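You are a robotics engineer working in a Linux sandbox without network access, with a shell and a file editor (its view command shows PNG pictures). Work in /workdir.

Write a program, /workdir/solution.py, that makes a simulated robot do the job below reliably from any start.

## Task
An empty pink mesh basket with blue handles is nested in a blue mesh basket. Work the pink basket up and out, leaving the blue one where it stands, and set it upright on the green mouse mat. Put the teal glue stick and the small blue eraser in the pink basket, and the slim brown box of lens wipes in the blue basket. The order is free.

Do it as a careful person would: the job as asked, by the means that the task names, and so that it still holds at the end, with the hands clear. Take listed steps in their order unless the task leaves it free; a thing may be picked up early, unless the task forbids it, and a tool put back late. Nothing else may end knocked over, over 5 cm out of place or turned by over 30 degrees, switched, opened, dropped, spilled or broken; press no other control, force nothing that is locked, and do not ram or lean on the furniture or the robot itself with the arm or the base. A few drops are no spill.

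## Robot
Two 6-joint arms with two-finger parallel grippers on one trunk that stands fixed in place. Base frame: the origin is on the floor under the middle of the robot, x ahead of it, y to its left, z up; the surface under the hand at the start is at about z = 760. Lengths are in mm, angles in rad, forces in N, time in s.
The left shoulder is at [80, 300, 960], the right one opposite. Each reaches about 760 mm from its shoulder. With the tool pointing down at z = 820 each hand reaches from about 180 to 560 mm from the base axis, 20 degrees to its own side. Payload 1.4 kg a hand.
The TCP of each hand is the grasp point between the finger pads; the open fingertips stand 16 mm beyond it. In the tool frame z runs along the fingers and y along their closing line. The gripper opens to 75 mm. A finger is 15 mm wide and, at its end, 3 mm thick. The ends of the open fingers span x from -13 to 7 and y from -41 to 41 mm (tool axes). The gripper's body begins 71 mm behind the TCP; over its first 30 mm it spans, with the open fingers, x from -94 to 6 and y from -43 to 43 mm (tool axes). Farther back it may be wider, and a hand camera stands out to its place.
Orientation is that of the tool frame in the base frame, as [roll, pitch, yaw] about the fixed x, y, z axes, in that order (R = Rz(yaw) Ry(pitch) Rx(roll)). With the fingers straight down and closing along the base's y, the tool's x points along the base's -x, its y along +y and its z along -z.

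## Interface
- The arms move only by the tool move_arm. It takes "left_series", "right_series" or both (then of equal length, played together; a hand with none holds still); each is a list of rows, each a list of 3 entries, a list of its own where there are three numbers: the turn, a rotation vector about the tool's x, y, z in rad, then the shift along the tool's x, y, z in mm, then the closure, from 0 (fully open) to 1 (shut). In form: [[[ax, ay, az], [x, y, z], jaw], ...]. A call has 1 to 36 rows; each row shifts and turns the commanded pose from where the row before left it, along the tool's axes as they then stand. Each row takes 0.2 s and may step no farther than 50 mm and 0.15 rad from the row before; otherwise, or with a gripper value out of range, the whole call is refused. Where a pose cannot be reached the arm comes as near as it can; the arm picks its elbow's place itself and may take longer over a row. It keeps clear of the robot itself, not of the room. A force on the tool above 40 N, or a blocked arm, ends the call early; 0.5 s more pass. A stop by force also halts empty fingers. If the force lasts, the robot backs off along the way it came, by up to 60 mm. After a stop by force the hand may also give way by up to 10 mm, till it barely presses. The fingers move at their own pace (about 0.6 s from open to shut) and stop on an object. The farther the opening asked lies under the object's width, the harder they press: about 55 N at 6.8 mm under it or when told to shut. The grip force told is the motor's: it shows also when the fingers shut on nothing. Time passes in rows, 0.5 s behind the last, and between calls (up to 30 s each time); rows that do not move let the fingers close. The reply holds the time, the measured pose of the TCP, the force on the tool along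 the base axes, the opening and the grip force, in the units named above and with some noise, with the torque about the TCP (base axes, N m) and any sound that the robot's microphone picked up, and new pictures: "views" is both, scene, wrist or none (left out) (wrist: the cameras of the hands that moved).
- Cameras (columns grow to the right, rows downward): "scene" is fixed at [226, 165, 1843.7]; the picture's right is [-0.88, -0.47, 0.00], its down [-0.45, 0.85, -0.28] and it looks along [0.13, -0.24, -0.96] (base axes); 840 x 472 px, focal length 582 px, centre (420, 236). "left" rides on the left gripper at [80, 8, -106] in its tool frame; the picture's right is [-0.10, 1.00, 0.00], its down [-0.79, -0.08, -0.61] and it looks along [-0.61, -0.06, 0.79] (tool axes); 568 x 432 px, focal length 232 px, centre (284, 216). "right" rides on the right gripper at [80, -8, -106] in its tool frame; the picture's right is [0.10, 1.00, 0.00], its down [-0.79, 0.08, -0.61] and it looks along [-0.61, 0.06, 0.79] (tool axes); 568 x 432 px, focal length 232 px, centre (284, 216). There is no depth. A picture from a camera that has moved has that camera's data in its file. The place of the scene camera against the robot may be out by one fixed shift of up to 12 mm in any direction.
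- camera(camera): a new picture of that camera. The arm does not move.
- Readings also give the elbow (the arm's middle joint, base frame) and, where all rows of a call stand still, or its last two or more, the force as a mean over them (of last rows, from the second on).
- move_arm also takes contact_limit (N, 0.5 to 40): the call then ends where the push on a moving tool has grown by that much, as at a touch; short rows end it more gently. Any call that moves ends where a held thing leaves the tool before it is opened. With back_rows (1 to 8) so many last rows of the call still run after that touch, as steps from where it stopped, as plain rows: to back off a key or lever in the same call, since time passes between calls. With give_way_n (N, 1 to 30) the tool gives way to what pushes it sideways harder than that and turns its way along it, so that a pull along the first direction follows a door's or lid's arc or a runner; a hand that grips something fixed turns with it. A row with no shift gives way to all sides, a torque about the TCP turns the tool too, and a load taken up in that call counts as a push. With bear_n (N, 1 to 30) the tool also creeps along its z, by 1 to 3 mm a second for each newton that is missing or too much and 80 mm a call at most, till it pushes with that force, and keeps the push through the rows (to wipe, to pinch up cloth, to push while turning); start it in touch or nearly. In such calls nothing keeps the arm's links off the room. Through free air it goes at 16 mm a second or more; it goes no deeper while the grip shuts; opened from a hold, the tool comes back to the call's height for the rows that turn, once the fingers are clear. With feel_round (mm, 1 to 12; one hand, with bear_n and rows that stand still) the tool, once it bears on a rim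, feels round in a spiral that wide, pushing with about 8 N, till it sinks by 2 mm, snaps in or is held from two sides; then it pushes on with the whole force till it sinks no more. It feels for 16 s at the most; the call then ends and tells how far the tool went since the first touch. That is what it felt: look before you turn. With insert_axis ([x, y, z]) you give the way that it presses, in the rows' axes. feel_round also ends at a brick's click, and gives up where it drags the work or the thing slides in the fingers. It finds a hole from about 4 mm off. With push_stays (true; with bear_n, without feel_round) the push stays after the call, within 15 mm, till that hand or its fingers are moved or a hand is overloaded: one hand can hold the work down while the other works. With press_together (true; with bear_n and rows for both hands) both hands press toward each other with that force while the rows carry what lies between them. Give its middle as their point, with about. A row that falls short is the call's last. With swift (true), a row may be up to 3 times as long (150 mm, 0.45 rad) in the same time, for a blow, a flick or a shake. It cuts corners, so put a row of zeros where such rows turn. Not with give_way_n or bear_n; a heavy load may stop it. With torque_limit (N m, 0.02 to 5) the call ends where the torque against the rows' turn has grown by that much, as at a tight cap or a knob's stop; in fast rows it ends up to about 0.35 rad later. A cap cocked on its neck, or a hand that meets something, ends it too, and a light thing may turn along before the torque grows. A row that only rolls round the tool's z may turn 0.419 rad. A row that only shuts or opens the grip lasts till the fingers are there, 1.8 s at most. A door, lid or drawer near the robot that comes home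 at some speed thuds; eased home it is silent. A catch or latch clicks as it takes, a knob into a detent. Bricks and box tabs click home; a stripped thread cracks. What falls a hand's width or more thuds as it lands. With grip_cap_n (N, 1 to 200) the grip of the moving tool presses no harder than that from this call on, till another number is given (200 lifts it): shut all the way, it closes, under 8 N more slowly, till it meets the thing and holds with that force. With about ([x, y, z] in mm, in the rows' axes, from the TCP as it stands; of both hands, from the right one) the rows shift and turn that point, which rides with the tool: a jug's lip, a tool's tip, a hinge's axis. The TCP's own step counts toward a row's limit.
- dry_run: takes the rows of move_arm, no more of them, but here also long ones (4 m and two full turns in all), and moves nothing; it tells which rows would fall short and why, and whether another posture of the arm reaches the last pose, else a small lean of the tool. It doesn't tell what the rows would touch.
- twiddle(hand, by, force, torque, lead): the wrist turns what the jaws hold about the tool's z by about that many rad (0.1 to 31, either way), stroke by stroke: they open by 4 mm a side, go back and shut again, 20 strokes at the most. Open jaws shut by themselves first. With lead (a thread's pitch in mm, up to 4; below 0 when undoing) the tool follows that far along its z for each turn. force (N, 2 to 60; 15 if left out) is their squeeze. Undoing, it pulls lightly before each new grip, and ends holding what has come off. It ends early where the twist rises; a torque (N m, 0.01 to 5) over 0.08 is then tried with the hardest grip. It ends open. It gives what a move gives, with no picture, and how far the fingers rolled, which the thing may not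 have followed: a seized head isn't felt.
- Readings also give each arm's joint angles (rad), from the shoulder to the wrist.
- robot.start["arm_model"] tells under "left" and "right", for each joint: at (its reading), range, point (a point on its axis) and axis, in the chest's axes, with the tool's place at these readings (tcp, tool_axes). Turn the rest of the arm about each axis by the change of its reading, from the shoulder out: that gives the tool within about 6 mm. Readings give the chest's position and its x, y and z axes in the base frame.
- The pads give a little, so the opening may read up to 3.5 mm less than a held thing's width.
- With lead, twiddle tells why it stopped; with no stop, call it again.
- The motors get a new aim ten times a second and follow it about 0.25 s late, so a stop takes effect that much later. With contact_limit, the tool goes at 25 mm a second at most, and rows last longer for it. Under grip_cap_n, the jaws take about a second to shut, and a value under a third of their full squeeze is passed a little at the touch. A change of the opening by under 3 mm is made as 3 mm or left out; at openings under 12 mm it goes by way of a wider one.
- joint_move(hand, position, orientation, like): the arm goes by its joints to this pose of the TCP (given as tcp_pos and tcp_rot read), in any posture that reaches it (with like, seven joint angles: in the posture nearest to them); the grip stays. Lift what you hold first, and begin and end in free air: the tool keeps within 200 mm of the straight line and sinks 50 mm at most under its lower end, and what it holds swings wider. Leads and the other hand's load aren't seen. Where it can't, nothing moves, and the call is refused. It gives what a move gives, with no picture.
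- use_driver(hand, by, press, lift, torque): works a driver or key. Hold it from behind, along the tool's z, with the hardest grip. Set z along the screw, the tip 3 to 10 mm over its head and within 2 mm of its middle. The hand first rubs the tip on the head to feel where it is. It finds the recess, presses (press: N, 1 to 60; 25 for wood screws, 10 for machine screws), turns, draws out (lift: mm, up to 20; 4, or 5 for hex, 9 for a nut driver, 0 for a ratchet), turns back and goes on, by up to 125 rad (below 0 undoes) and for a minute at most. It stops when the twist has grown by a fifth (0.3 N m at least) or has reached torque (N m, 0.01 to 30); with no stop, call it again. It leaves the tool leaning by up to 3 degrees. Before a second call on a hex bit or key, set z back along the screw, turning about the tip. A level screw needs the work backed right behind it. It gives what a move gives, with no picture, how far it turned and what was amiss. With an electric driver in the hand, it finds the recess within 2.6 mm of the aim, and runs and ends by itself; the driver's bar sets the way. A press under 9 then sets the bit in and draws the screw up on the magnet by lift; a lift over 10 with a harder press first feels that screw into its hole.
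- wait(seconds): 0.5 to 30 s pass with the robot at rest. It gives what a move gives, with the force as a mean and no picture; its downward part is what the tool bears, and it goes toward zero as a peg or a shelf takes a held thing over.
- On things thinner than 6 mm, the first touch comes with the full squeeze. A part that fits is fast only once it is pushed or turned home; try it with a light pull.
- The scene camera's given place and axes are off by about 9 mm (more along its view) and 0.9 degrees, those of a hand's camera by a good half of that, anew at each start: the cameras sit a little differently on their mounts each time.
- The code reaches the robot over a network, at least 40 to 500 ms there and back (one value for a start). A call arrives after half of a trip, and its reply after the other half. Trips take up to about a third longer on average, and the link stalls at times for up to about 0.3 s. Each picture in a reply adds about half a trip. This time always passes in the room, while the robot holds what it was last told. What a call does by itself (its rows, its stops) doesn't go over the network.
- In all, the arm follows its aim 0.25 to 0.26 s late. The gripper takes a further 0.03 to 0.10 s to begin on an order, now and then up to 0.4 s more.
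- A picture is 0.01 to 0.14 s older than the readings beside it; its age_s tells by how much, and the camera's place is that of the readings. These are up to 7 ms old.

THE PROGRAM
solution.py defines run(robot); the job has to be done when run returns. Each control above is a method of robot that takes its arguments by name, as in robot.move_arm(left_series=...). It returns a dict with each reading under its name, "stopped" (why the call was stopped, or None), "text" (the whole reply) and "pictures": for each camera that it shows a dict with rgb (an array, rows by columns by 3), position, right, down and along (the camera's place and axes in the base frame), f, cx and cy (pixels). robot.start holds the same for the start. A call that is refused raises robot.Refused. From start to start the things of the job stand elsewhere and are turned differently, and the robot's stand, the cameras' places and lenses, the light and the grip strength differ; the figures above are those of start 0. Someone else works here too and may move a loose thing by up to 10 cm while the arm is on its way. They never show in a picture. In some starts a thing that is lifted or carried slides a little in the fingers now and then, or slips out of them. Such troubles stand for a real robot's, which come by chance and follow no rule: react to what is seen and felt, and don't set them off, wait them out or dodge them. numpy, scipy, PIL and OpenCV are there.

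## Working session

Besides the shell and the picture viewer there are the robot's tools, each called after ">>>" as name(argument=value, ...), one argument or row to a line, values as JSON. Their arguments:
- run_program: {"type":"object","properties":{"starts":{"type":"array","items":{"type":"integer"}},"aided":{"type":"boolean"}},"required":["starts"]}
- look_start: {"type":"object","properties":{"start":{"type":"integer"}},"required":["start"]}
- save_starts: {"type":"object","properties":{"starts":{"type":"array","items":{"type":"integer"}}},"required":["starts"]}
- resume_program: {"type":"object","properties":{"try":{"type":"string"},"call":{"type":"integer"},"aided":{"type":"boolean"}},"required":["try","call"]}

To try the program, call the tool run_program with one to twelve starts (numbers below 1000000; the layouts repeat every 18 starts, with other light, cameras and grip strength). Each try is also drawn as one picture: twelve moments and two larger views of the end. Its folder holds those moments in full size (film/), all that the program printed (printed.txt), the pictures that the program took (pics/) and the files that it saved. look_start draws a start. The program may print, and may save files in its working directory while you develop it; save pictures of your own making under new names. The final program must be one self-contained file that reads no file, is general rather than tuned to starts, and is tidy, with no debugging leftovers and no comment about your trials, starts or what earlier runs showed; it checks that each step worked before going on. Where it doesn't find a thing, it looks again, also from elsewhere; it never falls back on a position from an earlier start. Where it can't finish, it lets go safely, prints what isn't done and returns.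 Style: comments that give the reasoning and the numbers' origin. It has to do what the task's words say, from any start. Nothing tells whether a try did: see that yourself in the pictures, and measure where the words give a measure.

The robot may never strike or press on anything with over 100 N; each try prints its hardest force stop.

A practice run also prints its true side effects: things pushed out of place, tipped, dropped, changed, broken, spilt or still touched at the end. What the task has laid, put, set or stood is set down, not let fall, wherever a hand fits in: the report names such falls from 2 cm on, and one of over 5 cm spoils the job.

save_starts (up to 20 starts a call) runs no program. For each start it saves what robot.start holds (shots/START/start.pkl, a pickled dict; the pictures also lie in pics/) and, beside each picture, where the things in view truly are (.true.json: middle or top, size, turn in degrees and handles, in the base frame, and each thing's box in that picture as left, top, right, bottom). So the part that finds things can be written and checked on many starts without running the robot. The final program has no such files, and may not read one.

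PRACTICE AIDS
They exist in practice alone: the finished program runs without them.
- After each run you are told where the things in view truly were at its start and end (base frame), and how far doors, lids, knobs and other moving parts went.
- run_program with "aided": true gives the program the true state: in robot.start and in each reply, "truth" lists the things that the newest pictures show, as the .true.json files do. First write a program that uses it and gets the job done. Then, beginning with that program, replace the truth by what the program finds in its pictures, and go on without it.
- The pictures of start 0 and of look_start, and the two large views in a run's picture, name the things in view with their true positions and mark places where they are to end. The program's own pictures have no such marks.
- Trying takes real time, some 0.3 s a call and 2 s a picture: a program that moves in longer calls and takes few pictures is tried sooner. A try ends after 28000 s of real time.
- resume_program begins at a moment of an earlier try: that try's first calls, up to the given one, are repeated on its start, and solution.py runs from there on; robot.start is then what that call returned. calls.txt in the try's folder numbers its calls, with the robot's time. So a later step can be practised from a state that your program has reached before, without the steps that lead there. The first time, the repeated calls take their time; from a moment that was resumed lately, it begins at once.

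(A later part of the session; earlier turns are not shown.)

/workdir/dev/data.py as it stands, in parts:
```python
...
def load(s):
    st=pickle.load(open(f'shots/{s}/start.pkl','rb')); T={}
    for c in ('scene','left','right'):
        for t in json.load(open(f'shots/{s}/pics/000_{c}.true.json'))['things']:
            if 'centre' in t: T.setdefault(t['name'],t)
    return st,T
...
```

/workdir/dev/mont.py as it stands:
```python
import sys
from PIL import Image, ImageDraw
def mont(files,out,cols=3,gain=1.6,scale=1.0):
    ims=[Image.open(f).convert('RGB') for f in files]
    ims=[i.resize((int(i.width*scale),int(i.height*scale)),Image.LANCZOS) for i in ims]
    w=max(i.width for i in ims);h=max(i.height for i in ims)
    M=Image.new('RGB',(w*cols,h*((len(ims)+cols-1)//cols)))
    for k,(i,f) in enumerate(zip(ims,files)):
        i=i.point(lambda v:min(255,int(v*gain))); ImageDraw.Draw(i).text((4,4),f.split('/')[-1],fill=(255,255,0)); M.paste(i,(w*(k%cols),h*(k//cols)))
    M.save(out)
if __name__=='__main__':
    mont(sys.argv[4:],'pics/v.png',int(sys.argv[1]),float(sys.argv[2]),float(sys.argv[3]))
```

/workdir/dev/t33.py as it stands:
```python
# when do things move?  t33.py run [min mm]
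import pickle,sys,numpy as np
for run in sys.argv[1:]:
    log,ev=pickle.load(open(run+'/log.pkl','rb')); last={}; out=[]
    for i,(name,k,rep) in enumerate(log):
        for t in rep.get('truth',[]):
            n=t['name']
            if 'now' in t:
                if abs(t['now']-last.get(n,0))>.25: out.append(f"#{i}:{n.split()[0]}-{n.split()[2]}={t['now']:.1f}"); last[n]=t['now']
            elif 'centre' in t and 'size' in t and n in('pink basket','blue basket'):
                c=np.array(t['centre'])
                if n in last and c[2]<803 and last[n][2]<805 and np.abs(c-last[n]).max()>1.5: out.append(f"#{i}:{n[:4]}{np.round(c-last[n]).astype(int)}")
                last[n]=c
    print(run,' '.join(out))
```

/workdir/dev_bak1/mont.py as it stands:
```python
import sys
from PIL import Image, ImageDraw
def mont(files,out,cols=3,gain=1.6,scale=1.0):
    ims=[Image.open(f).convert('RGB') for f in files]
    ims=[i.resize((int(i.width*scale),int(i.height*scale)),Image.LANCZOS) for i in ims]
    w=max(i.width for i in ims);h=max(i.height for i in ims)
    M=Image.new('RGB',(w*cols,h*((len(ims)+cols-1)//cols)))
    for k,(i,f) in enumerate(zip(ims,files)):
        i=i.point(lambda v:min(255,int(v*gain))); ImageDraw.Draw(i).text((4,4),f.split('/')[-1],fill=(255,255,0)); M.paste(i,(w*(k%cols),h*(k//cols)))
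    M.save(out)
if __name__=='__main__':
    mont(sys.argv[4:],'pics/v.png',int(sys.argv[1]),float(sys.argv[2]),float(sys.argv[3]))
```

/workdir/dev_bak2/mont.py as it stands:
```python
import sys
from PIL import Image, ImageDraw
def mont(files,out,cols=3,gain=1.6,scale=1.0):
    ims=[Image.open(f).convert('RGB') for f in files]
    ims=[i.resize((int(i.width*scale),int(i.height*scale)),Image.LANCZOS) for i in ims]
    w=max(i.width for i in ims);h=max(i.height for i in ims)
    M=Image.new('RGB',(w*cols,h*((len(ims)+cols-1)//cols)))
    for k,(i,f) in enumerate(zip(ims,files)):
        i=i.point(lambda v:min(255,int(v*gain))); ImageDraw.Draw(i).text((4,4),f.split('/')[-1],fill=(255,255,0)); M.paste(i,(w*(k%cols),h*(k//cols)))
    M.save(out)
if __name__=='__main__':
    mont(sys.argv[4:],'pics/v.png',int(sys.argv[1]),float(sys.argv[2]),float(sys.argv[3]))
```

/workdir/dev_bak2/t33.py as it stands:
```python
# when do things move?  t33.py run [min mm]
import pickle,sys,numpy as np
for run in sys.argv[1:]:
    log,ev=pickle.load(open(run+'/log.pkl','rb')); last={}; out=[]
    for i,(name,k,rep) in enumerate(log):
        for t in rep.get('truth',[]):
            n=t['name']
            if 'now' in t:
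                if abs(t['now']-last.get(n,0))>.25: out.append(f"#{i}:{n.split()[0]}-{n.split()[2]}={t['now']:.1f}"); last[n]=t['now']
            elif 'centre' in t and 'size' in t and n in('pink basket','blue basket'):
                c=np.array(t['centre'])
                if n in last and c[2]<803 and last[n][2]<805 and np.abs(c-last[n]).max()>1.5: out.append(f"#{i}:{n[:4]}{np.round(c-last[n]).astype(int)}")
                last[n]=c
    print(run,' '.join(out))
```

```bash
cd /workdir/dev && cat p3_see.py
```

```text
# ---------------------------------------------------------------- pictures

def camera_pose(picture):
    axes = np.transpose([picture["right"], picture["down"], picture["along"]])
    return pose(picture["position"], turn(turn_of(axes)))


def disc(radius):
    return cv2.getStructuringElement(cv2.MORPH_ELLIPSE, (2 * int(radius) + 1,) * 2)


def steep(rays):
    """Do these lines of sight fall by 27 degrees or more? At flatter ones shapes can't be told apart."""
    return np.all(rays[..., 2] < -0.45 * np.linalg.norm(rays, axis=-1))


def beyond_outline(corners, points):
    """Signed distance in pixels of points from the convex outline round the corners."""
    hull = corners[cv2.convexHull(corners.astype(np.float32), returnPoints=False).ravel()]
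    side = np.roll(hull, -1, 0) - hull
    normal = side[:, ::-1] * [1, -1] / np.maximum(np.hypot(*side.T), 1e-9)[:, None]
    return (points @ normal.T - (hull * normal).sum(axis=1)).max(axis=1)


class View:
    """A picture, sorted by colour. Poses that go in are in the camera's axes."""

    def __init__(self, picture, white=None, arm=None):
        self.arm = arm   # the arm that carries the camera
        self.f, self.centre = picture["f"], np.array([picture["cx"], picture["cy"]])
        self.shape = picture["rgb"].shape[:2]
        rgb = cv2.GaussianBlur(picture["rgb"].astype(np.float32), (0, 0), 0.8)
        self.white = self.desk_colour(rgb, camera_pose(picture)) if white is None else white
        self.rgb = rgb / self.white
        red, green, blue = self.rgb.transpose(2, 0, 1)
        # Colour ratios against the desk don't change with light, shade or the camera's cast. As
        # (redness, blueness): desk and fingers (0, 0), mat (-0.26, -2), box (0.25, -0.05), eraser
        # (-0.09, 0.3), cap (-0.6, 0.07), pink basket (0.12, 0.07), blue basket (-0.2, 0.15).
        # The limits lie between these; 0.04 keeps the grain of dark pixels small.
        redness, blueness = (np.log((c + 0.04) / (green + 0.04)) for c in (red, blue))
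        light, vividness = self.rgb.mean(axis=2), np.hypot(redness, blueness)
        self.black = ((light < 0.38) & (vividness < 0.12)).astype(np.uint8)
        robot = cv2.morphologyEx(self.black, cv2.MORPH_OPEN, disc(3))
        self.hidden = cv2.dilate(robot, disc(4))
        self.hidden[:4] = self.hidden[-4:] = self.hidden[:, :4] = self.hidden[:, -4:] = 1
        by_mat = cv2.dilate((blueness < -0.5).astype(np.uint8), np.ones((61, 61))) > 0
        masks = {
            "green": blueness < -0.5,
            "brown": (redness > 0.13) & (blueness < 0.02) & (blueness > -0.2) & (light < 0.8),
            "blue": (blueness > 0.19) & (redness > -0.2) & (redness < 0.02),
            "teal": (redness < -0.2) & (blueness > -0.2) & (blueness < -0.35 * redness),
            "basket": (blueness > 0.03) & (vividness > 0.06) & (blue - green > 0.02) & (redness > -0.4)
                      | by_mat & (redness > 0.05) & (blueness > -0.25),   # its light turns pink walls yellowish
            "pink": (redness > 0.07) & (blueness > 0.04) & (blueness < 0.14),
            "slate": (redness < -0.13) & (redness > -0.38) & (blueness > 0.08) & (blueness < 0.22)}
        self.masks = {name: cv2.morphologyEx(mask.astype(np.uint8), cv2.MORPH_OPEN, np.ones((3, 3)))
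                      for name, mask in masks.items()}
        # Blur leaves the middle of an edge in place in plain differences, unlike in the ratios; but
        # only the ratio keeps the eraser's shaded sides with its bright top.
        self.contrasts = {"green": green - blue, "brown": red - green, "blue": blueness,
                          "teal": green - red, "basket": blue - green + np.abs(red - green)}

    def desk_colour(self, rgb, camera):
        """The desk is the bright, grey majority of what lies in the plane before the robot."""
        plane = np.mgrid[330:750:6, -600:600:6, DESK:DESK + 1].reshape(3, -1).T
        u, v = self.project(np.linalg.inv(camera), plane).astype(int).T
        inside = (u >= 0) & (u < self.shape[1]) & (v >= 0) & (v < self.shape[0])
        pixels = rgb[v[inside], u[inside]]
        pixels = pixels[pixels.min(axis=1) >= 0.65 * pixels.max(axis=1)]
        return np.median(pixels[pixels[:, 1] >= 0.8 * np.percentile(pixels[:, 1], 90)], axis=0)

    def project(self, T, points):
        """Pixels of those points that lie in front of the camera."""
        points = apply(T, points)
        points = points[points[:, 2] > 10]
        return self.centre + self.f * points[:, :2] / points[:, 2:]

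    def frames(self, T, points):
        """Share of the points that lie in the picture."""
        pixels = self.project(T, points)
        return np.sum(np.all((pixels > 0) & (pixels < self.shape[::-1]), axis=1)) / len(points)

    def rays(self, pixels):
        return np.c_[(pixels - self.centre) / self.f, np.ones(len(pixels))]

    def silhouette(self, T, hulls):
        mask = np.zeros(self.shape, np.uint8)
        for hull in hulls:
            corners = self.project(T, hull)
            if len(corners) > 2:
                cv2.fillConvexPoly(mask, cv2.convexHull(corners.astype(np.int32)), 1)
        return mask

    def away(self, thing, T):
        """Each pixel's distance in mm from the thing's silhouette, and the scale there."""
        pixels_per_mm = self.f / np.linalg.norm(T[:3, 3])
        pixels = cv2.distanceTransform(1 - self.silhouette(T, thing.hulls), cv2.DIST_L2, 3)
        return np.minimum(pixels, 1e4) / pixels_per_mm, pixels_per_mm

    def trace(self, thing, T, hidden, gate):
        """Points on the edge of the thing's colour within gate mm of where T puts it, each with
        the outward direction there."""
        away, pixels_per_mm = self.away(thing, T)
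        mask = self.masks[thing.colour] & (away < gate)
        mask = cv2.morphologyEx(mask, cv2.MORPH_CLOSE, disc(2 + 3 * pixels_per_mm))   # slits, glints, print
        contours = cv2.findContours(mask, cv2.RETR_EXTERNAL, cv2.CHAIN_APPROX_NONE)[0]
        least = max([0.03 * cv2.contourArea(c) for c in contours] + [25])
        edge = [np.zeros((0, 4))]
        for contour in (c[:, 0] for c in contours if cv2.contourArea(c) >= least):
            side = np.roll(contour, -3, 0) - np.roll(contour, 3, 0)
            outward = side[:, ::-1] * [-1, 1] / np.maximum(np.hypot(*side.T), 1)[:, None]
            u, v = contour.T
            keep = (hidden[v, u] == 0) & (away[v, u] < gate - 2 / pixels_per_mm)
            contour, outward = contour[keep], outward[keep]
            # Put each point where the contrast falls most steeply within 3 pixels.
            offsets = np.arange(-2.5, 3.6, 0.5)
            probes = contour[:, None] + offsets[:, None] * outward[:, None]
            fall = -np.diff(map_coordinates(self.contrasts[thing.colour], probes.T[::-1], order=1).T)
            fall = np.maximum(fall - 0.5 * fall.max(axis=1, keepdims=True), 0) + 1e-9
            offset = fall @ (offsets[1:] - 0.25) / fall.sum(axis=1)
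            edge.append(np.c_[contour + 0.5 + outward * offset[:, None], outward])
        return np.vstack(edge)

    def match(self, thing, placed, prior, hidden, least_in_view=0.3):
        """Fit the thing's silhouette to the picture.

        placed(d) is its pose for the unknowns d, which have the covariance prior. Gives the share
        of the visible outline that fits, d and its covariance; None if too little is in view."""
        count = len(prior)

        def misses(d, points):
            # A last unknown lets the whole edge lie a little inside or outside, as blur makes it.
            T = placed(d[:count])
            outlines = [corners for corners in (self.project(T, h) for h in thing.hulls) if len(corners) > 2]
            return np.min([beyond_outline(c, points) for c in outlines] or [np.full(len(points), 99.)], 0) - d[-1]

        stiffness = np.linalg.inv(block_diag(prior, 0.5 ** 2))
        probes = np.diag(np.r_[np.sqrt(np.diag(prior)), 0.5] * 0.01)
        d = np.zeros(count + 1)
        # An edge is found to 0.6 pixels, and the shapes are right to 0.5 mm.
        pixels_per_mm = self.f / np.linalg.norm(placed(d[:count])[:3, 3])
        blur = np.hypot(0.6, 0.5 * pixels_per_mm)
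        spread = np.linalg.norm([distance(placed(step), placed(d[:count])) for step in np.linalg.cholesky(prior).T])
        # First as far round as the thing may be, then close to the first result. Points that miss the
        # outline by more than the tolerance (pixels) count less, and it narrows from step to step.
        for gate, tolerances in (
                (min(12 + 2 * spread, 60), np.geomspace(np.clip(spread * pixels_per_mm, 8, 40), 5, 6)),
                (12, blur * np.array([6, 4, 3, 2.2, 2.2]))):
            edge = self.trace(thing, placed(d[:count]), hidden, gate)
            if len(edge) < 25:
                return None
            sample, outward = np.hsplit(edge[::1 + len(edge) // 200], 2)
            for tolerance in tolerances:
                miss = misses(d, sample)
                rates = np.transpose([(misses(d + probe, sample) - miss) / probe.sum() for probe in probes])
                # Edges that face another way than the outline are those of slits or of what is in front.
                trust = (misses(d, sample + outward) - miss > 0.5) / (1 + (miss / tolerance) ** 2)
                # Neighbours err alike, so an outline counts as 20 measurements.
                weighted = rates.T * trust * 20 / len(sample) / (tolerance / 2.2) ** 2
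                covariance = np.linalg.inv(weighted @ rates + stiffness)
                d = d - covariance @ (weighted @ miss + stiffness @ d)
        away, _ = self.away(thing, placed(d[:count]))
        inside = (away == 0).astype(np.uint8)
        rim = inside > cv2.erode(inside, disc(1), borderValue=0)
        visible = np.count_nonzero(rim & (hidden == 0))
        if visible < max(25, least_in_view * np.count_nonzero(rim)):
            return None
        # Colour that runs on beyond the outline belongs to something larger.
        coloured = away[(self.masks[thing.colour] > hidden) & (away < 15)]
        quality = trust.mean() * len(edge) / visible * np.sum(coloured < 4) / max(len(coloured), 1)
        dev_match(self, thing, edge, placed(d[:count]), quality, visible / np.count_nonzero(rim))  #DEV
        return quality, d[:count], covariance[:count, :count]

    def detail(self, T, points):
        """How much contrast there is in and right round the silhouette of some points."""
        region = cv2.dilate(self.silhouette(T, [points]), disc(2)) > self.hidden
        slope = np.hypot(*np.gradient(self.rgb.mean(axis=2)))
        return np.sqrt(slope[region]).sum() / max(region.sum(), 1)

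    def fingertips(self, mount, opening):
        """The camera's mount, shifted till the fingers' ends lie where the picture shows them."""
        dark = cv2.morphologyEx(self.black, cv2.MORPH_OPEN, np.ones((2, 2)))
        sides, goals = [], []
        for side in (-1, 1):
            corner = np.array([[3.2, side * (opening / 2 + 3.2), TIP[2]]])   # the rounded end, as the camera sees it
            u, v = self.project(np.linalg.inv(mount), corner)[0].astype(int)
            # 25 pixels are three times the mount's error; the finger comes in from below.
            _, labels, stats, _ = cv2.connectedComponentsWithStats(dark[v - 25:v + 45, u - 30:u + 30])
            rows, columns = np.nonzero(labels == np.argmax(np.r_[0, stats[1:, cv2.CC_STAT_AREA]]))
            end = rows < rows.min() + 5
            if rows.min() == 0 or np.ptp(columns[end]) > 14:
                return mount   # something dark lies behind the finger
            ray = mount[:3, :3] @ self.rays(np.array([[u - 29.5 + columns[end].mean(), v - 25 + rows.min()]]))[0]
            across = np.eye(3) - np.outer(ray, ray) / (ray @ ray)
            sides.append(across)
            goals.append(across @ corner[0])
        return pose(np.linalg.solve(sum(sides), sum(goals)), mount[:3, :3])


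# ---------------------------------------------------------------- the map

class World:
    """Where the things are and how the cameras and arms err, with one covariance for it all."""
    SLACK = variances(2.0, 0.35 * DEG)   # play and sag of an arm, beyond the errors of its joints
    ANYWHERE = np.diag([40, 40, 30 * DEG]) ** 2   # x, y and turn of a thing that is seen anew
    CREEP = np.diag([0.7, 0.7, 0.3 * DEG]) ** 2   # how far a thing may have got unnoticed

    def __init__(self, robot, arms, things):
        self.robot, self.arms, self.things = robot, arms, things
        self.scene = camera_pose(robot.start["pictures"]["scene"])
        # Each camera keeps its exposure and cast, and at the start each has much bare desk in view.
        first = {name: View(picture) for name, picture in robot.start["pictures"].items()}
        self.whites = {name: view.white for name, view in first.items()}
        blocks = {"scene": variances(9, 0.9 * DEG)}   # from the task
        for arm in arms:
            arm.mount = first[arm.side].fingertips(arm.mount, arm.opening)
            # By the task the hand errs by several degrees but the fingertips by millimetres only:
            # offsets of 3 degrees in the joints, which largely cancel at the fingers. The errors
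            # change with the posture, by up to 3 % of a joint's travel.
            free, rates = np.eye(6) * (3 * DEG) ** 2, arm.chain(arm.q)[1][:3]
            gain = free @ rates.T @ np.linalg.inv(rates @ free @ rates.T + np.eye(3) * 4 ** 2)
            blocks[arm] = block_diag(free - gain @ rates @ free, np.eye(6) * 0.025 ** 2, self.SLACK)
        blocks.update({thing: self.ANYWHERE for thing in things})
        ends = np.cumsum([len(block) for block in blocks.values()])
        self.index = {key: np.arange(end - len(blocks[key]), end) for key, end in zip(blocks, ends)}
        self.covariance = block_diag(*blocks.values())
        self.last_look = {arm: arm.read for arm in arms}

    def view(self, arm=None):
        """A new picture of an arm's camera, or of the scene camera."""
        name = arm.side if arm else "scene"
        reply = self.robot.camera(camera=name)
        dev_view(self, arm, reply)  #DEV
        if arm:
            # The slack is another one after a move, the more so the farther the arm went.
            kept = 0.8 * np.exp(-distance(arm.read, self.last_look[arm]) / 150)
            self.last_look[arm] = arm.read
            arm.slack *= kept
            self.covariance = self.faded(self.index[arm][-6:], kept, self.SLACK)
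        return View(reply["pictures"][name], self.whites[name], arm)

    def faded(self, index, kept, fresh):
        """The covariance with some unknowns partly (or, with kept = 0, wholly) drawn anew."""
        covariance = self.covariance.copy()
        covariance[index] *= kept
        covariance[:, index] *= kept
        covariance[np.ix_(index, index)] += (1 - kept ** 2) * fresh
        return covariance

    def put(self, thing, T):
        """Note that a thing has been moved to about T."""
        thing.pose = T
        self.covariance = self.faded(self.index[thing], 0, self.ANYWHERE / 16)

    def camera(self, view):
        return view.arm.tool @ view.arm.mount if view.arm else self.scene

    def hidden(self, view, thing, T):
        """Where the edge of a thing at T can't be told: behind the robot, behind nearer things,
        and before things of its own colour."""
        to_camera, cover = np.linalg.inv(self.camera(view)), np.zeros(view.shape, np.uint8)
        others = {other: other.pose for other in self.known(Basket, Item)}
        others.update({arm.load: arm.tool @ arm.hold for arm in self.arms if arm.load})
        depth = np.linalg.norm(apply(to_camera @ T, thing.body.mean(axis=0)))
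        for other, place in others.items():
            nearer = np.linalg.norm(apply(to_camera @ place, other.body.mean(axis=0))) < depth
            alike = thing.colour == "basket" and other.colour in ("basket", "blue")
            shape = view.silhouette(to_camera @ place, other.hulls + [other.body])
            if isinstance(thing, Item) and other in self.known(Basket) and other.holds(T):
                cover |= shape > view.silhouette(to_camera @ place, [other.MOUTH])   # it is seen through the mouth
            elif other is not thing and (nearer or alike or isinstance(thing, Mat)):
                cover |= shape
        return view.hidden | cv2.dilate(cover, disc(3))

    def fit(self, view, thing, T, covariance, least_in_view=0.3):
        """Fit a thing near T together with the camera. Gives (quality, pose, change, covariance)
        for accept, or None if the picture doesn't bear it out."""
        arm = view.arm
        anchor, mount = (arm.tool, arm.mount) if arm else (self.scene, np.eye(4))
        rates = np.zeros((9, len(covariance)))   # the anchor's step and the thing's, by all unknowns
        rates[:6, self.index[arm or "scene"]] = arm.rates() if arm else np.eye(6)
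        rates[6:, self.index[thing]] = np.eye(3)
        prior = rates @ covariance @ rates.T

        def placed(d):
            return np.linalg.inv(nudged(anchor, d[:6]) @ mount) @ nudged(T, np.r_[d[6:8], 0, 0, 0, d[8]])

        found = view.match(thing, placed, prior, self.hidden(view, thing, T), least_in_view)
        if found is None:
            return None
        quality, d, posterior = found
        dev_fit(thing, quality, d, d @ np.linalg.solve(prior, d))  #DEV
        if quality < thing.good_fit or d @ np.linalg.solve(prior, d) > 30:   # 30: once in 2000 by chance
            return None
        gain = covariance @ rates.T @ np.linalg.inv(prior)
        return quality, T, gain @ d, covariance - gain @ (prior - posterior) @ gain.T

    def accept(self, thing, fit):
        _, thing.pose, change, self.covariance = fit
        for key, index in self.index.items():
            d = change[index]
            if key == "scene":
                self.scene = nudged(self.scene, d)
            elif isinstance(key, Arm):
                key.errors += d.reshape(3, 6)
            elif key.pose is not None:
                key.pose = nudged(key.pose, np.r_[d[:2], 0, 0, 0, d[2]])

    def guesses(self, view, thing, rest):
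        """Poses of a thing that might explain the patches of its colour."""
        camera = self.camera(view)
        mask = cv2.morphologyEx(view.masks[thing.hallmark], cv2.MORPH_CLOSE, disc(4))
        patches = cv2.findContours(mask, cv2.RETR_EXTERNAL, cv2.CHAIN_APPROX_NONE)[0]
        for patch in sorted(patches, key=cv2.contourArea)[-6:]:
            shape = apply(rest, thing.hulls[-1])
            middle = (shape.max(axis=0) + shape.min(axis=0)) / 2
            rays = view.rays(patch[:, 0] + 0.5) @ camera[:3, :3].T
            if not steep(rays):
                continue
            spots = camera[:3, 3] + rays * ((DESK + middle[2] - camera[2, 3]) / rays[:, 2:])
            centre, sides, degrees = cv2.minAreaRect(spots[:, :2].astype(np.float32))
            # Only what a hand can get at from above, and what has about the right size, is worth a fit.
            reach = min(np.linalg.norm(centre - arm.pivots[0, :2]) for arm in self.arms)
            if centre[0] < 150 or reach > 630 or not 0.4 < max(sides) / np.ptp(shape, axis=0).max() < 2.5:
                continue
            for yaw in (degrees, degrees + 90):
                both = [pose(self.ground(centre, thing), turn(Z * (yaw + half) * DEG))
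                        @ pose(-middle * [1, 1, 0]) @ rest for half in (0, 180)]
                # The outline doesn't tell on which side of its cap a lying glue stick is. That is the
                # side with room for it, and there the one with shading and print rather than bare desk.
                yield max(both, key=lambda T: (self.room(apply(T, thing.body), [thing]) > -8,
                                               view.detail(np.linalg.inv(camera) @ T, thing.body)))

    def ground(self, spot, thing):
        """The point under (x, y) on which a thing would lie: on the desk, the mat or a basket's floor."""
        point = np.r_[spot[:2], DESK]
        for other in self.known(Mat, Basket):
            if other.holds(pose(point)) and max(thing.size) < max(other.size):
                point[2] = max(point[2], other.pose[2, 3] + other.FLOOR)
        return point

    def known(self, *kinds):
        return [thing for thing in self.things if thing.pose is not None and isinstance(thing, kinds)]

    def in_sight(self, view, thing, T, share):
        """Would a thing at T be seen from above, with this share of it in the picture?"""
        camera = self.camera(view)
        return T is not None and steep(T[:3, 3] - camera[:3, 3]) \
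            and view.frames(np.linalg.inv(camera) @ T, np.vstack(thing.hulls)) > share

    def seek(self, view, thing):
        """The best fit for a thing: where it was, near there (someone may have moved it by 100 mm),
        or, if its place isn't known, anywhere."""
        anew = self.faded(self.index[thing], 0, self.ANYWHERE)
        fit = self.in_sight(view, thing, thing.pose, 0.2) and self.fit(view, thing, thing.pose, self.covariance)
        if fit and fit[0] > 0.8:
            return fit
        # A new place has to fit clearly better than the old one, a rarer rest than the usual one.
        for rest, bonus in zip(thing.rests, (0.08, 0.16)):
            places = [T for T in self.guesses(view, thing, rest)
                      if thing.pose is None or distance(T, thing.pose) < 150]
            if thing.pose is not None and rest is thing.rest_at(thing.pose):
                places.append(thing.pose)
            fits = [self.fit(view, thing, T, anew, 0.5) for T in places if self.in_sight(view, thing, T, 0.5)]
            best = max(filter(None, fits), key=lambda f: f[0], default=None)
            if best and best[0] > (fit[0] if fit else thing.good_fit) + bonus:
                fit = best
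        return fit

    def observe(self, view):
        """Correct the map by a picture. Gives the things that were seen."""
        if view.arm and isinstance(view.arm.load, Item):
            self.observe_load(view)
        carried = [arm.load for arm in self.arms] + [thing.inner for thing in self.things]
        seen = []
        for thing in self.things:   # the large ones come first: they tell most about the camera
            index = self.index[thing]
            self.covariance[np.ix_(index, index)] += self.CREEP
            fit = thing not in carried and self.seek(view, thing)
            if fit:
                self.accept(thing, fit)
                seen.append(thing)
        dev_seen(self, view, seen)  #DEV
        return seen

    def observe_load(self, view):
        """Correct how a thing sits in the fingers: it can slide between them and pivot about y."""
        arm, to_camera, hidden = view.arm, np.linalg.inv(view.arm.mount), view.hidden.copy()
        prior = variances([3, 1, 5], np.array([1, 2, 1]) * DEG)
        # Between the fingers a thing is in shade, and is seen so flatly that glare greys it.
        hidden[int(view.project(to_camera, TIP[None])[0, 1]) + 12:] = 1
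        found = view.match(arm.load, lambda d: to_camera @ nudged(arm.hold, d), prior, hidden, 0.2)
        dev_load(arm, found)  #DEV
        if found and found[0] > 0.65:
            arm.hold = nudged(arm.hold, found[1])

    def shows_inside(self, view, basket, other):
        """Does the other basket's colour fill this one's opening more than its own does?"""
        opening = view.silhouette(np.linalg.inv(self.camera(view)) @ basket.pose, [basket.MOUTH])
        return np.sum(opening & view.masks[other.hallmark]) > np.sum(opening & view.masks[basket.hallmark])

    def room(self, points, ignored=()):
        """Least distance of a set of points (or of each of several sets) from the things."""
        rooms = [thing.room(points).min(axis=-1) for thing in self.known(Basket, Item) if thing not in ignored]
        return np.min(rooms + [np.full(points.shape[:-2], 100.)], axis=0)
```

```bash
cd /workdir/dev && cat t16.py hooks.py wrap.py build.sh; ls ../runs/011_start15 ../runs/011_start15/film
```

```text
# planner on the true layouts
from data import load,STARTS
from replay import code,Fake
import numpy as np,sys,time
S=code(); globals().update({k:v for k,v in S.__dict__.items() if not k.startswith('__') and k!='code'})
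DEV['dir']='off'
def layout(s):
    st,T=load(s); T={**load(s+18)[1],**T}; job=Job(Fake(st)); mat,blue,pink,box,er,stick=job.world.things
    def at(n,dy=0): t=T[n]; return pose([*t['centre'][:2],DESK],turn(Z*(t['yaw']+dy)*DEG))
    mat.pose=at('green mouse mat'); blue.pose=at('blue basket' if 'blue basket' in T else 'pink basket'); box.pose=at('lens wipes box')@box.rests[0]; er.pose=at('blue eraser',90)@er.rests[0]; stick.pose=at('glue stick')@stick.rests[0]
    return job
if __name__=='__main__':
  for s in (list(map(int,sys.argv[1:])) or range(18)):
    job=layout(s); P,w=job.planner,job.world; line=f'{s:2d}'
    for thing,target in job.goals.items():
        seen=job.source(thing); t0=time.process_time(); p=P.transfer(seen,target)
        if not p: line+=f' | {thing.name} NO PLAN'; continue
        arm,tool=p; T0=seen.top_pose(); hold=np.linalg.inv(tool)@T0
        r1=P.room([tool],hand_points(thing.openings(hold)[0]),[seen])[0]
        m,pl=P.place(arm,thing,thing.rest_at(T0),hold,target)
        r2=P.room([pl],hand_points(thing.openings(hold)[1]),[thing])[0]; r3=w.room(apply(pl@hold,thing.body),[thing])
        thing.pose=pl@hold; tilt=np.arccos(min(1,np.abs(thing.pose[2,:3]).max()))/DEG
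        job.blue.nest(None); hp=lambda T: dev_hpr(T).split('] ')[1].replace(' ','')
        line+=f" | {arm.side[0]} {hp(tool)} {r1:.0f}>{hp(pl).split('p')[0]} {r2:.0f},{r3:.0f} @{','.join(str(int(v)) for v in np.round(apply(np.linalg.inv(target.pose),thing.pose[:3,3])[:2]))}"+(f' t{tilt:.0f}' if tilt>1 else '')
    print(line)

# ---- development hooks (not part of the final program)
import os, pickle, time
DEV = dict(n=0, truth={}, log=[], t=0, over=None, out=None, draw=True, verbose=False, dir='.', matches=[], events=[])
def dlog(*a):
    if DEV['out'] is None: DEV['out'] = open(DEV['dir'] + '/dev.txt', 'w')
    print(*a, file=DEV['out'], flush=True)
def f1(v): return np.array2string(np.asarray(v, float), precision=1, suppress_small=True, max_line_width=200)
def dev_move(arm, rows, options, reply):
    DEV['t'] = reply['t']; s = arm.side
    dlog(f"  [{reply['t']:.0f}s #{DEV.get('calls')}] {s[0]} {len(rows)}r {''.join(k[0] for k in options)} tool {f1(arm.tool[:3,3])} open {arm.opening} F {reply[s+'_contact_force']}", ('STOP ' + reply['stopped'].replace('the force on the tool changed by as much as was asked; the commanded pose now lies on the row', 'touch')[11:150].replace("'s line, as far along as the tool got", '')) if reply['stopped'] else '',
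         ' '.join(l for l in reply['text'].split('\n') if 'sound' in l or 'hear' in l))
def dev_truth(reply):
    DEV['truth'] = {t['name']: t for t in reply.get('truth', []) if 'centre' in t and ('size' in t or 'mat' in t['name'])}
def dev_view(world, arm, reply):
    DEV['n'] += 1; dev_truth(reply); DEV['matches'] = []
    DEV['events'].append(dict(n=DEV['n'], side=arm and arm.side, reply=reply, arms=dev_arms(world), nested=any(t.inner for t in world.things), unknown=[t.name for t in world.things if t.pose is None]))
def dev_arms(world): return {a.side: (a.read, a.q, a.opening, a.load and a.load.name, a.hold) for a in world.arms}
_put = World.put
def dev_put(world, thing, T):
    a = min(world.arms, key=lambda a: distance(a.tool, T))
    DEV['events'].append(dict(put=thing.name, side=a.side, hold=np.linalg.inv(a.tool) @ T, arms=dev_arms(world))); _put(world, thing, T)
World.put = dev_put
def dev_match(view, thing, edge, T, q, vis):
    DEV['matches'].append((thing, edge, T, q, vis))
def dev_fit(thing, q, d, m):
    if DEV['verbose'] or m > 20 and q > .75: dlog(f'      fit {thing.name} q {q:.2f} maha {m:.1f} {f1(d[:3])} {f1(d[3:6]/DEG)} {f1(d[6:8])} {d[8]/DEG:.1f}')
NAMES = {'nested baskets': 'blue basket', 'eraser': 'blue eraser', 'box of lens wipes': 'lens wipes box'}
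def dev_err(thing, T):
    t = DEV['truth'].get(NAMES.get(thing.name, thing.name))
    if not t: return ''
    c = apply(T, Z * 39.5) if isinstance(thing, Basket) else T[:3, 3]
    dy = (heading_of(T[:3, 0]) / DEG - t['yaw'] - (90 if thing.name == 'eraser' else 0) + 90) % 180 - 90
    return f"e{np.round(c - t['centre']).astype(int)}".replace('  ', ' ').replace('  ', ' ') + ('' if isinstance(thing, Stick) else f"{dy:.0f}d") + (f" tilt{t['tilt']}" if t['tilt'] else '')
def dev_load(arm, found):
    T = arm.tool @ (nudged(arm.hold, found[1]) if found else arm.hold)
    dlog(f"    load {arm.load.name}", found and f"q {found[0]:.2f} {f1(found[1][:3])} {f1(found[1][3:]/DEG)}", f"tilt {np.arccos(np.abs(T[2,:3]).max())/DEG:.0f}", dev_err(arm.load, T))
def dev_seen(world, view, seen):
    wanted = [t for t in world.things if t.pose is None and t not in [a.load for a in world.arms] + [o.inner for o in world.things]]
    best = {}
    if DEV['events']: DEV['events'][-1]['wanted'] = [t.name for t in wanted]
    for m in DEV['matches']:
        if m[0] not in best or m[3] > best[m[0]][3]: best[m[0]] = m
    a = view.arm
    dlog(f"  V{DEV['n']} {a.side if a else 'scene'}:", '; '.join(f"{t.name[:4]} q{best[t][3]:.2f}/{best[t][4]:.1f} " + (f"{dev_err(t, t.pose) or np.round(t.pose[:3,3]).astype(int)}" if t in seen else 'NO') for t in world.things if t in best and not (a and t is a.load)),
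         '-' + ','.join(t.name[:4] for t in wanted if t not in seen) if any(t not in seen for t in wanted) else '')
    if DEV['draw']:
        im = np.clip(view.rgb * 170, 0, 255).astype(np.uint8)
        for t, edge, T, q, vis in best.values():
            for h in t.hulls:
                c = view.project(T, h)
                if len(c) > 2: cv2.polylines(im, [cv2.convexHull(((c - .5) * 16).astype(np.int32))], True, (255, 255, 0) if t in seen else (0, 255, 255), 1, cv2.LINE_AA, 4)
            for u, v in edge[::2, :2].astype(int): im[min(v, im.shape[0] - 1), min(u, im.shape[1] - 1)] = (255, 0, 0)
        cv2.imwrite(f"{DEV['dir']}/v{DEV['n']:03d}.jpg", im[..., ::-1], [1, 90])
def dev_hpr(T):
    z = T[:3, 2]; h = heading_of(np.cross(T[:3, 1], Z)); zz = turn(-Z * h) @ z
    return f"{np.round(T[:3,3]).astype(int)} h{h/DEG:.0f} p{np.arctan2(zz[0], np.hypot(zz[1], zz[2]))/DEG:.0f} r{np.arctan2(zz[1], -zz[2])/DEG:.0f}"
def dev_plan(thing, options):
    dlog('  PLAN', thing.name, ' | '.join(f"{m:.1f} {a.side[0]} {dev_hpr(T)}" for m, a, T in sorted(options, key=lambda o: -o[0])[:2]))
class Recorder:
    def __init__(s, robot): s.r, s.start, s.Refused = robot, robot.start, robot.Refused; DEV['log'].append(('start', {}, robot.start)); DEV['calls'] = 0
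    def __getattr__(s, name):
        def call(**k):
            rep = getattr(s.r, name)(**k); DEV['calls'] += 1; DEV['log'].append((name, k, rep)); return rep
        return call
def dev_note(what, arm, tool, look=None):
    dlog(f"  {what}: want {dev_hpr(tool)} off {f1(step_between(tool, arm.tool)[:3])} {f1(step_between(tool, arm.tool)[3:]/DEG)}")
    if look and DEV.get('extra'):
        rep = look.robot.camera(camera=arm.side); dev_truth(rep); DEV['n'] += 1
        cv2.imwrite(f"{DEV['dir']}/v{DEV['n']:03d}.jpg", np.clip(View(rep['pictures'][arm.side], look.whites[arm.side]).rgb * 170, 0, 255).astype(np.uint8)[..., ::-1], [1, 90])
        dlog(f"  X{DEV['n']}", '; '.join(f"{k[:9]} {np.round(t['centre']).astype(int)} y{t['yaw']:.0f} t{t['tilt']}" for k, t in DEV['truth'].items() if k in ('pink basket', 'blue basket', 'glue stick', 'blue eraser', 'lens wipes box')), ('held ' + dev_err(arm.load, arm.tool @ arm.hold)) if arm.load else '')
_run = run
def run(robot):
    import traceback
    r = Recorder(robot)
    try: _run(r)
    except Exception: dlog(traceback.format_exc()); print(traceback.format_exc()[-600:])
    finally:
        dlog('END', DEV['t'], 'cpu', time.process_time()); pickle.dump((DEV['log'], DEV['events']), open('log.pkl', 'wb'))
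#!/bin/bash
# build.sh dev|extra|final
cd /workdir
if [ "$1" = final ]; then
  cat dev/p1_geom.py dev/p2_arm.py dev/p3_see.py dev/p4_job.py dev/p5_run.py | grep -v '#DEV' > solution.py
else
  cat dev/p1_geom.py dev/p2_arm.py dev/p3_see.py dev/p4_job.py dev/p5_run.py dev/hooks.py dev/wrap.py $2 > solution.py
  [ "$1" = extra ] && echo "DEV['extra'] = True" >> solution.py
fi
python3 -c "import ast;ast.parse(open('solution.py').read())" && wc -l solution.py
../runs/011_start15:
calls.txt
dev.txt
film
film.png
log.pkl
pics
printed.txt
solution.py
v001.jpg
v002.jpg
v003.jpg
v004.jpg
v005.jpg
v006.jpg
v007.jpg
v008.jpg
v009.jpg
v010.jpg
v011.jpg
v012.jpg
v013.jpg
v014.jpg
v015.jpg
v016.jpg
v017.jpg
v018.jpg
v019.jpg
v020.jpg
v021.jpg
v022.jpg
v023.jpg
v024.jpg
v025.jpg
v026.jpg
v027.jpg

../runs/011_start15/film:
00_0s.png
01_13s.png
02_29s.png
03_41s.png
04_54s.png
05_75s.png
06_92s.png
07_117s.png
08_134s.png
09_149s.png
10_184s.png
11_184s.png
```

```bash
cd /workdir && python3 dev/mont.py 2 1 1 runs/011_start15/v025.jpg runs/011_start15/v026.jpg runs/011_start15/v027.jpg runs/011_start15/v024.jpg; grep -n "SETBACK" -B14 -A8 runs/011_start13/dev.txt | head -80; python3 dev/t33.py runs/011_start*
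```

```text
40-  PLAN eraser -2.6 r [ 386 -177  784] h-24 p30 r9 | -6.5 r [ 376 -171  780] h-24 p38 r0
41-  [76s #31] r 31r  tool [ 345.6 -165.4  905.5] open 40.2 F [4.6, 0.1, 0.7]  
42-  [77s #32] r 3r  tool [ 345.7 -165.5  905.4] open 49.1 F [1.5, 0.4, 0.9]  
43-  V10 right: gree q0.99/0.7 e[ 7 15 -1]1d; blue q0.79/0.6 e[ 4 17 0]1d; pink q0.80/0.8 e[ 7 14 0]2d; eras q0.86/1.0 e[ 6 12 0]-0d; glue q0.97/1.0 e[ 5 15 0] 
44-  [80s #34] r 9r  tool [ 383.5 -181.5  826.2] open 49.1 F [-3.6, 0.0, 1.9]  
45-  V11 right: eras q0.91/0.9 e[ 6 11 0]0d; glue q0.22/0.8 NO 
46-  descend: want [ 387 -181  784] h-23 p30 r9 off [-2.1  0.5 42.6] [-0.   0.6 -0.3]
47-  [82s #36] r 4r  tool [ 386.8 -181.5  807.1] open 49.1 F [-1.6, 0.3, 2.5]  
48-  [84s #37] r 6r  tool [ 387.8 -181.5  786.8] open 49.0 F [0.3, 1.1, 3.3]  
49-  [84s #38] r 1r  tool [ 387.8 -181.5  787. ] open 49.1 F [-1.7, 0.3, 2.8]  
50-  at grip: want [ 387 -181  784] h-23 p30 r9 off [ 1.  -0.1  2.6] [ 0.1 -0.2 -0.1]
51-  X12 pink bask [ 516 -229  802] y-90 t0; glue stic [363 -61 808] y-74 t0; blue eras [ 400 -165  768] y64 t0; lens wipe [515 296 768] y-96 t0; blue bask [490  48 799] y-90 t0 
52-  [89s #40] r 3r g tool [ 389.5 -179.4  788.2] open 0.0 F [-0.2, 0.6, 2.1]  
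53-  [90s #41] r 3r  tool [ 385.6 -181.8  785.5] open 49.4 F [-1.5, -0.2, 1.1]  
54:SETBACK the fingers did not close on the eraser
55-MOVE eraser
56-  PLAN eraser -2.6 r [ 387 -181  784] h-23 p30 r9 | -6.5 r [ 377 -175  780] h-23 p38 r0
57-  [101s #42] r 17r  tool [ 385.1 -180.   906.3] open 49.4 F [-0.9, -1.3, -3.0]  
58-  [102s #43] r 6r  tool [ 341.9 -172.6  904. ] open 49.4 F [-0.1, -2.7, -1.8]  
59-  [104s #44] r 3r  tool [ 340.9 -173.1  903.6] open 49.4 F [1.0, -0.4, 0.3]  
60-  V13 right: gree q0.95/0.7 e[ 6 15 -1]1d; blue q0.79/0.6 e[ 3 16 0]1d; pink q0.75/0.8 e[ 7 14 0]1d; eras q0.83/1.0 e[ 7 13 0]2d; glue q0.93/1.0 e[ 5 15 0] 
61-  [107s #46] r 11r  tool [ 406.6 -139.4  828.3] open 49.4 F [0.0, -0.5, -0.5]  
62-  V14 right: eras q0.88/1.0 e[ 7 14 0]2d; glue q0.92/0.7 e[ 4 14 0] 
runs/011_start12 #31:pink[ 0  1 -2]
runs/011_start13 #14:blue[ 0 -2  0] #28:pink[ 0  1 -2] #112:blue[0 2 0]
runs/011_start14 #14:blue[ 0 -3  0]
runs/011_start15 #14:blue[ 0 -4  0] #15:blue[-2 -1  0]
runs/011_start16 #15:blue[ 0 -4  0] #30:pink[-1  0 -2]
runs/011_start17 #29:pink[ 0  1 -2]
```

View /workdir/pics/v.png

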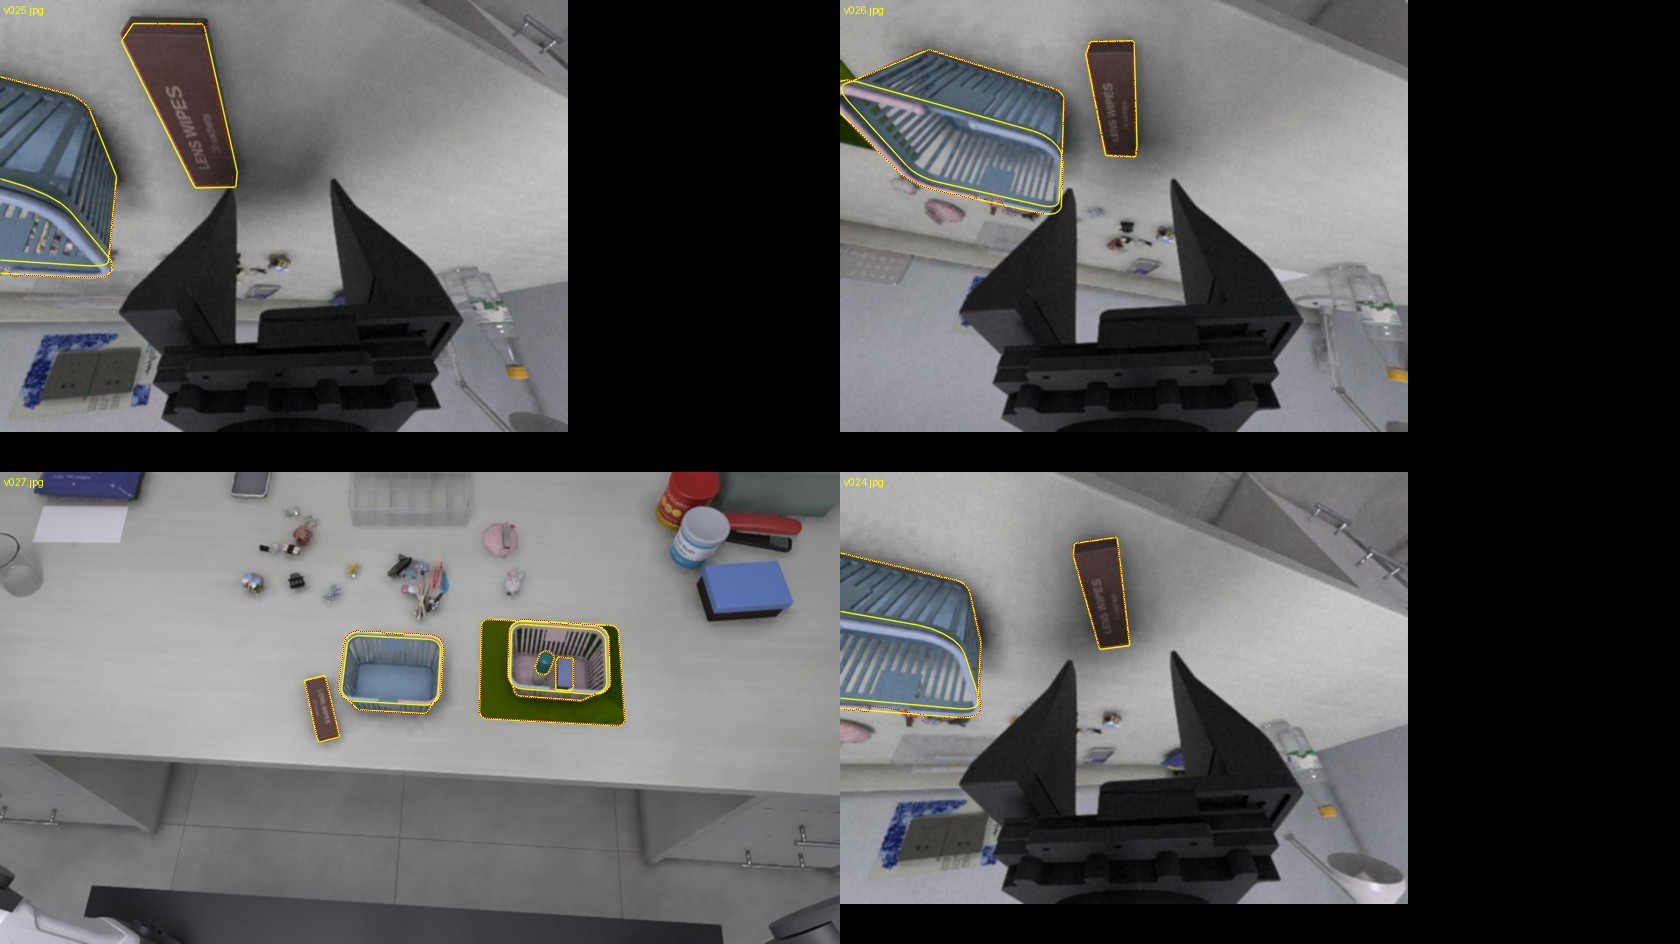

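```bash
cd /workdir && cat dev/t33.py; cat > dev/t40.py <<'E'
# when did items move while not held? (aided runs)
import sys,pickle,numpy as np
for r in sys.argv[1:]:
    log,ev=pickle.load(open(r+'/log.pkl','rb')); last={}; out=[]
    for i,(name,k,rep) in enumerate(log):
        T={t['name']:t for t in rep.get('truth',[]) if 'centre' in t and ('size' in t or 'mat' in t['name'])}
        for n in ('lens wipes box','blue eraser','glue stick','green mouse mat','pink basket','blue basket'):
            if n in T:
                c=np.array(T[n]['centre'])
                if n in last and np.linalg.norm(c-last[n])>8 and abs(c[2]-last[n][2])<1.5 and c[2]<845: out.append(f"#{i} {n[:6]} {last[n][:2].round()}->{c[:2].round()} y{T[n]['yaw']:.0f}")
                last[n]=c
    print(r,' | '.join(out))
E
python3 dev/t40.py runs/009_start* runs/010_start* runs/011_start*; grep -c SETBACK runs/0{09,10,11}_start*/dev.txt; python3 dev/mont.py 2 1 1 runs/011_start13/v011.jpg runs/011_start13/v012.jpg runs/011_start13/v013.jpg runs/011_start13/v014.jpg
```

```text
# when do things move?  t33.py run [min mm]
import pickle,sys,numpy as np
for run in sys.argv[1:]:
    log,ev=pickle.load(open(run+'/log.pkl','rb')); last={}; out=[]
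    for i,(name,k,rep) in enumerate(log):
        for t in rep.get('truth',[]):
            n=t['name']
            if 'now' in t:
                if abs(t['now']-last.get(n,0))>.25: out.append(f"#{i}:{n.split()[0]}-{n.split()[2]}={t['now']:.1f}"); last[n]=t['now']
            elif 'centre' in t and 'size' in t and n in('pink basket','blue basket'):
                c=np.array(t['centre'])
                if n in last and c[2]<803 and last[n][2]<805 and np.abs(c-last[n]).max()>1.5: out.append(f"#{i}:{n[:4]}{np.round(c-last[n]).astype(int)}")
                last[n]=c
    print(run,' '.join(out))
runs/009_start0 
runs/009_start1 
runs/009_start2 
runs/009_start3 
runs/009_start4 #42 blue e [ 364. -362.]->[ 396. -403.] y118
runs/009_start5 
runs/010_start10 #37 blue e [ 382. -272.]->[ 393. -330.] y-64
runs/010_start11 
runs/010_start6 
runs/010_start7 #86 lens w [477. 171.]->[424. 190.] y-168 | #88 lens w [422. 191.]->[397. 200.] y-168
runs/010_start8 
runs/010_start9 
runs/011_start12 
runs/011_start13 #36 blue e [ 389. -194.]->[ 400. -165.] y64 | #41 blue e [ 401. -166.]->[ 405. -155.] y58
runs/011_start14 
runs/011_start15 #82 lens w [472. 235.]->[485. 178.] y-161 | #84 lens w [485. 177.]->[488. 164.] y-161
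runs/011_start16 
runs/011_start17 
runs/009_start0/dev.txt:7
runs/009_start1/dev.txt:6
runs/009_start2/dev.txt:6
runs/009_start3/dev.txt:7
runs/009_start4/dev.txt:7
runs/009_start5/dev.txt:6
runs/010_start10/dev.txt:0
runs/010_start11/dev.txt:0
runs/010_start6/dev.txt:0
runs/010_start7/dev.txt:0
runs/010_start8/dev.txt:0
runs/010_start9/dev.txt:0
runs/011_start12/dev.txt:0
runs/011_start13/dev.txt:1
runs/011_start14/dev.txt:0
runs/011_start15/dev.txt:6
runs/011_start16/dev.txt:0
runs/011_start17/dev.txt:0
```

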